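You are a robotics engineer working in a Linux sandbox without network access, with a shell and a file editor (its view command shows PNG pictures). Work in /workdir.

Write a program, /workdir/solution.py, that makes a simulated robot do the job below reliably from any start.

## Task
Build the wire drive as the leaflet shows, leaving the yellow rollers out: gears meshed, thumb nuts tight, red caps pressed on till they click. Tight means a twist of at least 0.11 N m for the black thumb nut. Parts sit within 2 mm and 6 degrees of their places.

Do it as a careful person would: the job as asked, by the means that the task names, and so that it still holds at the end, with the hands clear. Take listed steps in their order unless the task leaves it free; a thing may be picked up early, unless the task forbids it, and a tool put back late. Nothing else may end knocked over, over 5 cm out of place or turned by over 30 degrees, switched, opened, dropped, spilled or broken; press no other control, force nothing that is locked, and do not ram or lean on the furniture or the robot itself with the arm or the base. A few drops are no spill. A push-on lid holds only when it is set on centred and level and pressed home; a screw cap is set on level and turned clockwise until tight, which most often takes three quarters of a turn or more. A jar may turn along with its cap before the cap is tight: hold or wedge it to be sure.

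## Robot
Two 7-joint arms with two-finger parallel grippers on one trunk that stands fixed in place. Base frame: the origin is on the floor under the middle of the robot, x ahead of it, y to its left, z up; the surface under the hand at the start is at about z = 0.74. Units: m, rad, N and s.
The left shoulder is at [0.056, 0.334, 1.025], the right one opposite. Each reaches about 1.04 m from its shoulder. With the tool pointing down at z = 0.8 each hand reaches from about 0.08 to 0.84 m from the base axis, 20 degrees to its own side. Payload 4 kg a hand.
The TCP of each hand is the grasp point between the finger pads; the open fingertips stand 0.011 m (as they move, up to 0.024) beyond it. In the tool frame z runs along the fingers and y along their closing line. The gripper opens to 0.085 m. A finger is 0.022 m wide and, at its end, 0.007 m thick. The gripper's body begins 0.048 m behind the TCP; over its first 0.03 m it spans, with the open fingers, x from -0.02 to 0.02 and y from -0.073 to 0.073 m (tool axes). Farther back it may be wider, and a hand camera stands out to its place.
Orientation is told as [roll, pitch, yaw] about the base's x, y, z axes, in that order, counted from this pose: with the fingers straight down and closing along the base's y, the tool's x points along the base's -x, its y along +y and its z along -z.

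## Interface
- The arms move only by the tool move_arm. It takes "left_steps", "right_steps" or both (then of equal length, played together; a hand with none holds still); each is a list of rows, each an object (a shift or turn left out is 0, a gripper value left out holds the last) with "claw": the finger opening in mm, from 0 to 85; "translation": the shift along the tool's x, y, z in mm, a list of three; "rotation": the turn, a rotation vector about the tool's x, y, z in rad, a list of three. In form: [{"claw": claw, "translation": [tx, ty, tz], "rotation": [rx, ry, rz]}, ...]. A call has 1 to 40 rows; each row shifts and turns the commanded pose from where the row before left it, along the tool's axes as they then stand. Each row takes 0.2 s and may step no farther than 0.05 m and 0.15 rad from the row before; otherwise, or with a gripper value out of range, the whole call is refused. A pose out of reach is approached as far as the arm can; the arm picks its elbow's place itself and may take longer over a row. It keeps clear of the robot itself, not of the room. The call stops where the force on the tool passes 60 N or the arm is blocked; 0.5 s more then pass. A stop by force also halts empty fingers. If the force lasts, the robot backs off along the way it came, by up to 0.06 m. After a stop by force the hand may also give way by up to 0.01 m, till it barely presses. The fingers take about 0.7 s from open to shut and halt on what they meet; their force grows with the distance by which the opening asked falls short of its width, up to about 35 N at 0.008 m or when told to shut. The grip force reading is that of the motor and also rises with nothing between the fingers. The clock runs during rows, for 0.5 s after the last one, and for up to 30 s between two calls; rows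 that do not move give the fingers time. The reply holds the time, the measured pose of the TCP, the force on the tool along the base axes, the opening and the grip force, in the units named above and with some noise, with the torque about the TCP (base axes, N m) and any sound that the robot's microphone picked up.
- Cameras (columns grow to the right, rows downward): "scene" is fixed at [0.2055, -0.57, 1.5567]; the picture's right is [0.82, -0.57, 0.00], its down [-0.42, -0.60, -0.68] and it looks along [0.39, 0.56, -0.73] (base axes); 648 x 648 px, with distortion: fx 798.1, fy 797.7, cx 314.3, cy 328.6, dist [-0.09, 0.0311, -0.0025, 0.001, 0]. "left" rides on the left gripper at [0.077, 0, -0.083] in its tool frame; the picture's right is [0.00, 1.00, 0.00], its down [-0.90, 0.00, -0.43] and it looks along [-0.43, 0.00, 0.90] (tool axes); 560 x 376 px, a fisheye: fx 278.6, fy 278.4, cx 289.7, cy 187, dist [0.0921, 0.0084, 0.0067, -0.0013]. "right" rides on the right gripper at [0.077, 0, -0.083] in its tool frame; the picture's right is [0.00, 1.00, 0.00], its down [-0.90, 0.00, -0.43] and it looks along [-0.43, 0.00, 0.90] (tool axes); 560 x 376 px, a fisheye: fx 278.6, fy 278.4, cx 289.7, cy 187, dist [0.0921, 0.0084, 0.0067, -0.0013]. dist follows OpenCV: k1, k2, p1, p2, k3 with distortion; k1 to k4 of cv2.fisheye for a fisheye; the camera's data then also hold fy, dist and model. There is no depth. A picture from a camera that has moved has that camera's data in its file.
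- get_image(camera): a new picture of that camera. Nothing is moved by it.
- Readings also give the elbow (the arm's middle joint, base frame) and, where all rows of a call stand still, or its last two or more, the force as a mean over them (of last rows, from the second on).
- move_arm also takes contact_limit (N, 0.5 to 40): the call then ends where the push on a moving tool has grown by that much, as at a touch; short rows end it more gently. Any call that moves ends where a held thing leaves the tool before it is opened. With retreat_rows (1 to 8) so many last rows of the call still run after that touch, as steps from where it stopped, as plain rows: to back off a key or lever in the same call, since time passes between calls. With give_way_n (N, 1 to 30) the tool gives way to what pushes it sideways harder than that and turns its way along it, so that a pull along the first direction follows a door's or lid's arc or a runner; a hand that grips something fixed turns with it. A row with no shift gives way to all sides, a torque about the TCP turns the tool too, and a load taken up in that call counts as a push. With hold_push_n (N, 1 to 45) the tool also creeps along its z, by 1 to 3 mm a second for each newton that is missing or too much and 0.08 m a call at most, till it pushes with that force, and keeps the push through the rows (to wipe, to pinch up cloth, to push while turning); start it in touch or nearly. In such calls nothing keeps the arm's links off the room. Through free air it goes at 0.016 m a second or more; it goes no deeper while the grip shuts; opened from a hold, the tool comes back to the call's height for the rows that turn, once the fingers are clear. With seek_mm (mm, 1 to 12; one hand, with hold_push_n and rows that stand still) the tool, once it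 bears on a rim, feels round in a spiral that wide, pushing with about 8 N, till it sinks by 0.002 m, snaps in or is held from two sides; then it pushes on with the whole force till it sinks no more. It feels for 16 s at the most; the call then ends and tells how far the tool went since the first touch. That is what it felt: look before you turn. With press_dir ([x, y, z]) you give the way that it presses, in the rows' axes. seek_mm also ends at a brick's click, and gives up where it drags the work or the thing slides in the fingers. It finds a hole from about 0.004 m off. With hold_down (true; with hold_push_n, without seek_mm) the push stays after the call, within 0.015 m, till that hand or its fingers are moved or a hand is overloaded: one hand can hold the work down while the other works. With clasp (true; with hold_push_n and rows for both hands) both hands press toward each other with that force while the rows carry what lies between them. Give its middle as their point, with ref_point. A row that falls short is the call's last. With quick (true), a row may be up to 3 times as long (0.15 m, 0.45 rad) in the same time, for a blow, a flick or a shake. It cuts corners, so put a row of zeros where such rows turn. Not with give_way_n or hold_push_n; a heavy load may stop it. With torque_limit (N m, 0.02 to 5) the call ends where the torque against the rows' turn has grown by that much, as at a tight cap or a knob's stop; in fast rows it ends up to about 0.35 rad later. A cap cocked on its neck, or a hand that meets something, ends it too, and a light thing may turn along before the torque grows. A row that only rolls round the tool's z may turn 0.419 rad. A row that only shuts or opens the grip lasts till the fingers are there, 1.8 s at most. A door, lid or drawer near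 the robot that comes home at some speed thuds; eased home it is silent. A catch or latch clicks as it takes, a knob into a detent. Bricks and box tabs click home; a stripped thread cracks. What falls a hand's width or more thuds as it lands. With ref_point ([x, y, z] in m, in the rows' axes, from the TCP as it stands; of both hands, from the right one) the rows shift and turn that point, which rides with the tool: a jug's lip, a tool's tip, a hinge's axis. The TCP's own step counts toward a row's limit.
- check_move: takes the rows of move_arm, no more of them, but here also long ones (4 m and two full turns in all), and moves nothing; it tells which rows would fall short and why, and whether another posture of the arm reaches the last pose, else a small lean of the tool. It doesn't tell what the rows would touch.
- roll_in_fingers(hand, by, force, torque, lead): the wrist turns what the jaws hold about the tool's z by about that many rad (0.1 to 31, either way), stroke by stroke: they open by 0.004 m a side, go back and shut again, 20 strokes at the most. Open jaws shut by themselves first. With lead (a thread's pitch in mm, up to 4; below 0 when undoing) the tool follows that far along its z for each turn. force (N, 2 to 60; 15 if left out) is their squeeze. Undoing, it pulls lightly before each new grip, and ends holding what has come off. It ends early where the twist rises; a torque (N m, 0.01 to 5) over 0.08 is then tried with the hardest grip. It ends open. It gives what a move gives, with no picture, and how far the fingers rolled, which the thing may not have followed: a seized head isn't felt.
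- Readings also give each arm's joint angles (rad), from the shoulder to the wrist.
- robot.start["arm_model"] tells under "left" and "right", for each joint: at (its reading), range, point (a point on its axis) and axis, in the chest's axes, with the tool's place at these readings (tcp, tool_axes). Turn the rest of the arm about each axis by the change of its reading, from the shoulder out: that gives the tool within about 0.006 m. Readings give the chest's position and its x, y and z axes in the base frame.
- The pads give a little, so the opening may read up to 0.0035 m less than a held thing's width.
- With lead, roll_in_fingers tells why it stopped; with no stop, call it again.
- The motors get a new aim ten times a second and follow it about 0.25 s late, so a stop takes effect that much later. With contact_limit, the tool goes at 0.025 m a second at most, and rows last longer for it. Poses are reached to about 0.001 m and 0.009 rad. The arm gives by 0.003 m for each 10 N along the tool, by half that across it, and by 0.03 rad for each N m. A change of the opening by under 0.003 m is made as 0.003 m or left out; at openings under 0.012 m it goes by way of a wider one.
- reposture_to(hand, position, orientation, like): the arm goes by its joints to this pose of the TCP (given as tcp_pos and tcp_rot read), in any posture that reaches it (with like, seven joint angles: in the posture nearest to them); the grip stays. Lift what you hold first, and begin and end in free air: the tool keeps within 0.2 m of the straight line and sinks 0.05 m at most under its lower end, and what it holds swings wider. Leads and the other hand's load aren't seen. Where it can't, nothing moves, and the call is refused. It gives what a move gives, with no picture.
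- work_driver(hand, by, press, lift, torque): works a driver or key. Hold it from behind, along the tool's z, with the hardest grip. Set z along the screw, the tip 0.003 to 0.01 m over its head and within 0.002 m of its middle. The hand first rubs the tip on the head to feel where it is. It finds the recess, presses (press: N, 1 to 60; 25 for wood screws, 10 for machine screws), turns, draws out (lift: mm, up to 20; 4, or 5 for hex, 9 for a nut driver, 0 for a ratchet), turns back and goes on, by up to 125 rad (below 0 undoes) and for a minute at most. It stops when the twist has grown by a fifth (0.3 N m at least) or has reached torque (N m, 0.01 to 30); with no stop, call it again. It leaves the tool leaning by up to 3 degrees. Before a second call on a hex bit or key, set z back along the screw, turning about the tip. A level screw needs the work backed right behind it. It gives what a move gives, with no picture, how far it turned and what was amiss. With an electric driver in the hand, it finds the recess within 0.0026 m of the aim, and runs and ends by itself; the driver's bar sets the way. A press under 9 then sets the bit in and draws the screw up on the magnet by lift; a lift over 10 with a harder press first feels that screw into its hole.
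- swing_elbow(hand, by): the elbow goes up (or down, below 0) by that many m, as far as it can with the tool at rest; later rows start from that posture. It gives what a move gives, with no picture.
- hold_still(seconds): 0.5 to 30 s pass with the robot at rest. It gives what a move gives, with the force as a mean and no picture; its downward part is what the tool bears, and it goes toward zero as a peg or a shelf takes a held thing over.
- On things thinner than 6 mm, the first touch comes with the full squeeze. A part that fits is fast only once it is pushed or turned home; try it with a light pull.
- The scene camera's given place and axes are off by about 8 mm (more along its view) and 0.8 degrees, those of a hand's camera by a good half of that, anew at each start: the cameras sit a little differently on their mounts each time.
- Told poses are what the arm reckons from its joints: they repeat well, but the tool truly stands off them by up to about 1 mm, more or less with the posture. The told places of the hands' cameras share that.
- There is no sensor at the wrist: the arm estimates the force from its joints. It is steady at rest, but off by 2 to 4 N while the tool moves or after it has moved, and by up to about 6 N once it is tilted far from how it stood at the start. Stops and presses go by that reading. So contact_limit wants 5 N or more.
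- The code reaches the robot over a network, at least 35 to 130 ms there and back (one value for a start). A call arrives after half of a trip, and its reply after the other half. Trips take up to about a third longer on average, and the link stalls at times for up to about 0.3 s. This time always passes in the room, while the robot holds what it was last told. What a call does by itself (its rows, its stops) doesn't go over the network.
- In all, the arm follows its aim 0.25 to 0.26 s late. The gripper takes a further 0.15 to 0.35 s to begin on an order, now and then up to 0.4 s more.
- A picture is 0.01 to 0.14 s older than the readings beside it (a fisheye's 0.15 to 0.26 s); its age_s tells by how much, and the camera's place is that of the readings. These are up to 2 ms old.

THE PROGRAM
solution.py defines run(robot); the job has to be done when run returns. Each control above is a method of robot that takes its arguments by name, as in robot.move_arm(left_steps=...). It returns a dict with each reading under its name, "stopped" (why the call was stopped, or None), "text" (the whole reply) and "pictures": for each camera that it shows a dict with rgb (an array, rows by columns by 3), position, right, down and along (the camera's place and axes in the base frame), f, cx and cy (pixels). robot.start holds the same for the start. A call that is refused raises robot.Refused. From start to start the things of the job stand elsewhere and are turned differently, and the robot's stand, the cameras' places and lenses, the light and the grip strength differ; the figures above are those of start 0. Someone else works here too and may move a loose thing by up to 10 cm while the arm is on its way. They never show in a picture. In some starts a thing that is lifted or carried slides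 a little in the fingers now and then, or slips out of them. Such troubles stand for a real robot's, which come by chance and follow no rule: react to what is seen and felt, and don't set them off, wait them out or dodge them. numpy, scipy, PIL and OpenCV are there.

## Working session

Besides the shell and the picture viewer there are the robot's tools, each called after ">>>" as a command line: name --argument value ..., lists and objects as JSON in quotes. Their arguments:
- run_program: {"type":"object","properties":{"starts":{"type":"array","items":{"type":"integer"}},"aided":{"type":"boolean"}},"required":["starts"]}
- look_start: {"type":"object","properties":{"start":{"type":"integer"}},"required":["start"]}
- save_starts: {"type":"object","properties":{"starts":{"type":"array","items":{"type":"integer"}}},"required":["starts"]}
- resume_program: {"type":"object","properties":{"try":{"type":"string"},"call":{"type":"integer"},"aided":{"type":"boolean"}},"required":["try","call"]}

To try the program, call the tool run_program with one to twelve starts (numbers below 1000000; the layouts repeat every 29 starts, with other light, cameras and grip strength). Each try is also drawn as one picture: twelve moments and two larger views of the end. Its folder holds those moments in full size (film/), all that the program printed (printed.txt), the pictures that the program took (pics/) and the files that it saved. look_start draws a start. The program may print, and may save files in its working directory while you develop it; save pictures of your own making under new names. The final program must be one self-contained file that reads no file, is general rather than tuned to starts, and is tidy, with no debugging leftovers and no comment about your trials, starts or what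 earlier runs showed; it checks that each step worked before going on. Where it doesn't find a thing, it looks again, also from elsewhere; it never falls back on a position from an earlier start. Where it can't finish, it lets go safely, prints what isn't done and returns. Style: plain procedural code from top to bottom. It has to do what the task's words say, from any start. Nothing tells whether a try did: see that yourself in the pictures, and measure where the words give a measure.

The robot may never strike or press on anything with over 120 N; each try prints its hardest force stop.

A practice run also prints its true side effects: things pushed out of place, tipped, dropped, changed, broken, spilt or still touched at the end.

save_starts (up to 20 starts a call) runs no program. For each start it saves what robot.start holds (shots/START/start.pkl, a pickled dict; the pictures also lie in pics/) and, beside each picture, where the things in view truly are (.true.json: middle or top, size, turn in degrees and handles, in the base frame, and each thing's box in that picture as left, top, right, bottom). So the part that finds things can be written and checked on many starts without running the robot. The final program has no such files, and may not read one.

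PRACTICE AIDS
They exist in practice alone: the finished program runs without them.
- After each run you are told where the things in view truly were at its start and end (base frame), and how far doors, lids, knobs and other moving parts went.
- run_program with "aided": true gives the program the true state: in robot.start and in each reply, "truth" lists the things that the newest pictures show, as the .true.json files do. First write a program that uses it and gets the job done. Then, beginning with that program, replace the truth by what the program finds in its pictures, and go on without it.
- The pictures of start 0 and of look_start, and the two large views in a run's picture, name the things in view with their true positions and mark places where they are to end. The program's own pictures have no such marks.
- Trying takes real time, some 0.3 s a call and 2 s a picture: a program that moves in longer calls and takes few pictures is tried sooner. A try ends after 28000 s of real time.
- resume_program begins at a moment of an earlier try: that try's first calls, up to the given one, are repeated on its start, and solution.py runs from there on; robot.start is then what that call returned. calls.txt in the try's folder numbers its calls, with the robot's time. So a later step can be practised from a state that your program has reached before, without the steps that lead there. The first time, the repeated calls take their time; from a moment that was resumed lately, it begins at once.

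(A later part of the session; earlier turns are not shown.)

```bash
cd /workdir && ls && ls runs && cat src/00_head.py src/10_motion.py && cat src/x_data.py
```

```text
ba0.py
ba1.pkl
ba1.py
ba1_good.pkl
ba1f.pkl
ba1f.py
ba1t.pkl
ba1t.py
base.py
build.py
cam.py
edge.py
exp_base.py
mont.py
o1.txt
o2.txt
pics
runs
shots
show.py
side.py
solution.py
src
start0
stats.py
truthlib.py
v
003_start0
004_start0
005_start0
006_start0
007_start0
008_start0
009_start0
010_start1
010_start22
from types import SimpleNamespace

import cv2
import numpy as np
from scipy.spatial.transform import Rotation

HANDS = ("left", "right")
SIDE = {"left": 1.0, "right": -1.0}
DOWN = np.diag([-1.0, 1.0, -1.0])
UP = np.array([0.0, 0.0, 1.0])
CAMERA_IN_TOOL = np.array([0.077, 0.0, -0.083])
WRIST_TO_TCP = 0.3095
REACH = 0.715
TABLE_GUESS = 0.74


class Trouble(Exception):
    """A step that could not be done."""
# ---------------------------------------------------------------- moving the arms
# A pose is [x, y, z, yaw, lean] of the TCP. The yaw is not wrapped, so that it also tells
# how far the wrist is wound up. The lean turns the tool about the closing line of its fingers.

def turn_z(angle):
    c, s = np.cos(angle), np.sin(angle)
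    return np.array([[c, -s, 0.0], [s, c, 0.0], [0.0, 0.0, 1.0]])


def turn_y(angle):
    c, s = np.cos(angle), np.sin(angle)
    return np.array([[c, 0.0, s], [0.0, 1.0, 0.0], [-s, 0.0, c]])


def wrap(angle, period=2 * np.pi):
    return (angle + period / 2) % period - period / 2


def tool_axes(pose):
    return turn_z(pose[3]) @ turn_y(pose[4]) @ DOWN


def raised(pose, by):
    return pose + np.array([0.0, 0.0, by, 0.0, 0.0])


def at_height(pose, z):
    return raised(pose, z - pose[2])


def fingertip(opening):
    """How far the fingertips stand beyond the TCP; the linkage carries them out as they shut."""
    return np.sqrt(0.0575 ** 2 - (opening / 2 - 0.0056) ** 2) - 0.033


def shoulder(hand):
    return np.array([0.06, 0.33 * SIDE[hand], 1.025])


def azimuth(hand, point):
    return np.arctan2(point[1] - shoulder(hand)[1], point[0] - shoulder(hand)[0])


def yaw_at(hand, point, winding):
    """The yaw at which the wrist is wound by this much away from the end of its last joint."""
    return azimuth(hand, point) + SIDE[hand] * winding


def stretch(hand, pose):
    return np.linalg.norm(pose[:3] - tool_axes(pose)[:, 2] * WRIST_TO_TCP - shoulder(hand))


def within_reach(hand, pose):
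    """The pose, drawn in toward the shoulder as far as is needed."""
    pose = np.array(pose, float)
    while stretch(hand, pose) > REACH:
        away = pose[:2] - shoulder(hand)[:2]
        pose[:2] -= 0.002 * away / np.linalg.norm(away)
    return pose


def measured(bot, hand):
    axes = Rotation.from_euler("xyz", bot.read[hand + "_tcp_rot"]).as_matrix() @ DOWN
    return np.array(bot.read[hand + "_tcp_pos"], float), axes


def follow_reading(bot, hand, share):
    """Draws the program's copy of the commanded pose toward the measured one."""
    arm = bot.arm[hand]
    position, axes = measured(bot, hand)
    arm.position = arm.position + share * (position - arm.position)
    arm.axes = arm.axes @ Rotation.from_rotvec(share * Rotation.from_matrix(arm.axes.T @ axes).as_rotvec()).as_matrix()
    if share == 1:
        _, lean, yaw = bot.read[hand + "_tcp_rot"]
        arm.pose = np.array([*position, arm.pose[3] + wrap(yaw - arm.pose[3]), lean])


def move(bot, hand, *goals, pace=0.04, claw=None, rest=0, **options):
    """Goes through the poses in straight lines. True if the last one was reached."""
    arm = bot.arm[hand]
    rows = []
    for goal in goals:
        goal, start = np.array(goal, float), arm.pose
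        steps = max(np.linalg.norm((goal - start)[:3]) / pace, np.linalg.norm((goal - start)[3:]) / 0.125)
        for share in np.linspace(0, 1, int(np.ceil(max(steps, 1) - 1e-6)) + 1)[1:]:
            pose = start + share * (goal - start)
            axes = tool_axes(pose)
            rows.append({"translation": (1000 * (pose[:3] - arm.position) @ arm.axes).tolist(),
                         "rotation": Rotation.from_matrix(arm.axes.T @ axes).as_rotvec().tolist()})
            arm.position, arm.axes = pose[:3], axes
        arm.pose = goal
    rows += [{"translation": [0.0, 0.0, 0.0]} for _ in range(rest)]
    if claw is not None:
        rows[0]["claw"] = 1000 * claw
    for first in range(0, len(rows), 40):
        bot.read = bot.robot.move_arm(**{hand + "_steps": rows[first:first + 40]}, **options)
        if bot.read["stopped"]:
            break
    arrived = not bot.read["stopped"] and np.linalg.norm(measured(bot, hand)[0] - arm.pose[:3]) < 0.004
    follow_reading(bot, hand, 0.4 if arrived else 1)
    return arrived


def set_claw(bot, hand, opening):
    bot.read = bot.robot.move_arm(**{hand + "_steps": [{"claw": 1000 * max(opening, 0.0)}]})
    return bot.read[hand + "_grip_width"]


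def rest_pose(hand):
    return np.array([0.36, 0.32 * SIDE[hand], 1.0, 0.8 * SIDE[hand], 0.0])


def reset_posture(bot, hand):
    """Takes the arm to its resting place, elbow up and a little out, and the wrist unwound."""
    pose = rest_pose(hand)
    bot.read = bot.robot.reposture_to(hand=hand, position=pose[:3].tolist(), orientation=[0.0, 0.0, pose[3]],
                                      like=[-0.4, 0.15, -0.5, 1.95, 0.1, 1.1, 2.2])
    bot.arm[hand].pose = pose
    follow_reading(bot, hand, 1)
import pickle
LOG=[]
def snap(bot,hand,tag,**extra):
    r=bot.robot.get_image(camera=hand)
    LOG.append((hand,{k:v for k,v in bot.read.items() if k not in('pictures','text')},r['pictures'][hand],tag,dict(extra,truth=r.get('truth'))))
    return r
def say(bot,hand,tag):
    r=bot.read;h=hand
    print(tag,h[0],r['clock'],r[h+'_tcp_pos'],r[h+'_tcp_rot'],'w',r[h+'_grip_width'],r[h+'_grip_force'],r[h+'_joint angles'],{k:str(v)[:150] for k,v in r.items() if not k.startswith(('left_','right_','chest','left j','right j','arm_')) and k not in('text','clock','stopped','pictures','truth')} or '',flush=True)
def view_pose(hand,target,winding,lean,dist,up=0.2):
    pose=np.array([0,0,0,yaw_at(hand,target,winding),lean]);R=tool_axes(pose);a=np.radians(25.5)-up
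    pose[:3]=target-R@(np.array([-np.sin(a),0,np.cos(a)])*dist+CAMERA_IN_TOOL)
    return within_reach(hand,pose)
def run(robot):
    bot=SimpleNamespace(robot=robot,read=robot.start,arm={h:SimpleNamespace(position=np.zeros(3),axes=DOWN,pose=np.zeros(5)) for h in HANDS})
    T={}
    def learn(tr):
        for t in tr or []: T[(t['name'],tuple(np.round(t['centre'],2)))]=t
    learn(robot.start['truth'])
    y0=np.array(min(t['centre'][:2] for t in T.values() if 'yellow' in t['name']))-[0.475,-0.27]
    C=np.array([*(y0+[.52,-.01]),.79])
    try:
        for h in HANDS: reset_posture(bot,h);say(bot,h,'reset')
        for h in HANDS:
            s=SIDE[h]
            for x,y,lean in [(-.13,.16,0.0),(.06,.16,-.25)]:
                p=within_reach(h,[C[0]+x,C[1]+s*y,0.96,s*0.1,lean]);move(bot,h,p,rest=2);say(bot,h,'survey');snap(bot,h,'survey')
            for w,lean,d in [(.5,0,.16),(.5,-.5,.16),(1.4,0,.16),(1.9,-.45,.16),(2.5,0,.16),(3.4,0,.16),(3.4,.45,.19)]:
                move(bot,h,view_pose(h,C,w,lean,d),rest=2);say(bot,h,'cal');snap(bot,h,'cal')
            move(bot,h,at_height(bot.arm[h].pose,.95),rest_pose(h))
        G={'gear':(.018,.010),'roller':(.0356,.002),'guide':(.012,.016),'nut':(.024,.017),'cap':(.023,.002)}
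        for h in HANDS:
            for t in list(T.values()):
                k=t['name'].split()[-1];c=np.array(t['centre'])
                if k not in G or 'yellow' in t['name'] or (c[1]>0)!=(h=='left'): continue
                w,g=G[k];rel=c[:2]-C[:2]
                yaw=yaw_at(h,c,0.3)
                if k=='guide': yaw=yaw_at(h,c,0.2+np.pi/2);yaw+=wrap(np.radians(t['yaw'])-yaw,np.pi)
                elif abs(rel[0])<.16 and abs(rel[1])<.17:
                    if rel[0]>0.05 and abs(rel[1])<.1: continue
                    a=np.arctan2(-rel[1],-rel[0]);yaw=yaw_at(h,c,0.1+np.pi);yaw+=wrap(a-yaw)
                    if abs(yaw-azimuth(h,c))>5.3: continue
                p=np.array([c[0],c[1],.74+g+fingertip(w),yaw,0])
                if stretch(h,at_height(p,.86))>REACH or (k=='guide' and np.linalg.norm(rel)<.17): continue
                move(bot,h,at_height(bot.arm[h].pose,.89),at_height(p,.89),claw=w+.016,rest=2);snap(bot,h,'look',thing=t)
                ok=move(bot,h,at_height(p,.805),pace=.02,rest=2);r=snap(bot,h,'above',thing=t)
                now=[u for u in r['truth'] if u['name']==t['name'] and np.linalg.norm(np.array(u['centre'])-c)<.002]
                if not ok or not now: say(bot,h,'MOVED '+t['name']);continue
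                if not move(bot,h,p,pace=.005,contact_limit=12): say(bot,h,'BLOCKED '+t['name']);continue
                set_claw(bot,h,w-.009);snap(bot,h,'shut',thing=t);say(bot,h,'shut '+t['name'])
                ok=move(bot,h,at_height(p,.87),pace=.02,rest=2);snap(bot,h,'lift',thing=t);say(bot,h,'lift' if ok else 'DROP')
                if ok:
                    ok=move(bot,h,at_height(p,.87)+[-.06,0,0,0,0],at_height(p,.87),rest=2);snap(bot,h,'carry',thing=t);say(bot,h,'carry' if ok else 'DROP')
                if ok:
                    ok=move(bot,h,raised(p,.012),pace=.02)
                    move(bot,h,p,pace=.003,contact_limit=8);say(bot,h,'back dz %.1f'%(1e3*(measured(bot,h)[0][2]-p[2])));set_claw(bot,h,w+.012)
                else:
                    bot.read=robot.hold_still(seconds=2);set_claw(bot,h,.085);r=snap(bot,h,'dropped',thing=t)
                    print('DROPPED',t['name'],t['centre'],yaw,[(u['centre'],u['tilt']) for u in r['truth'] if u['name']==t['name']])
            move(bot,h,at_height(bot.arm[h].pose,.93),rest_pose(h))
    finally: pickle.dump(LOG,open('log.pkl','wb'))
```

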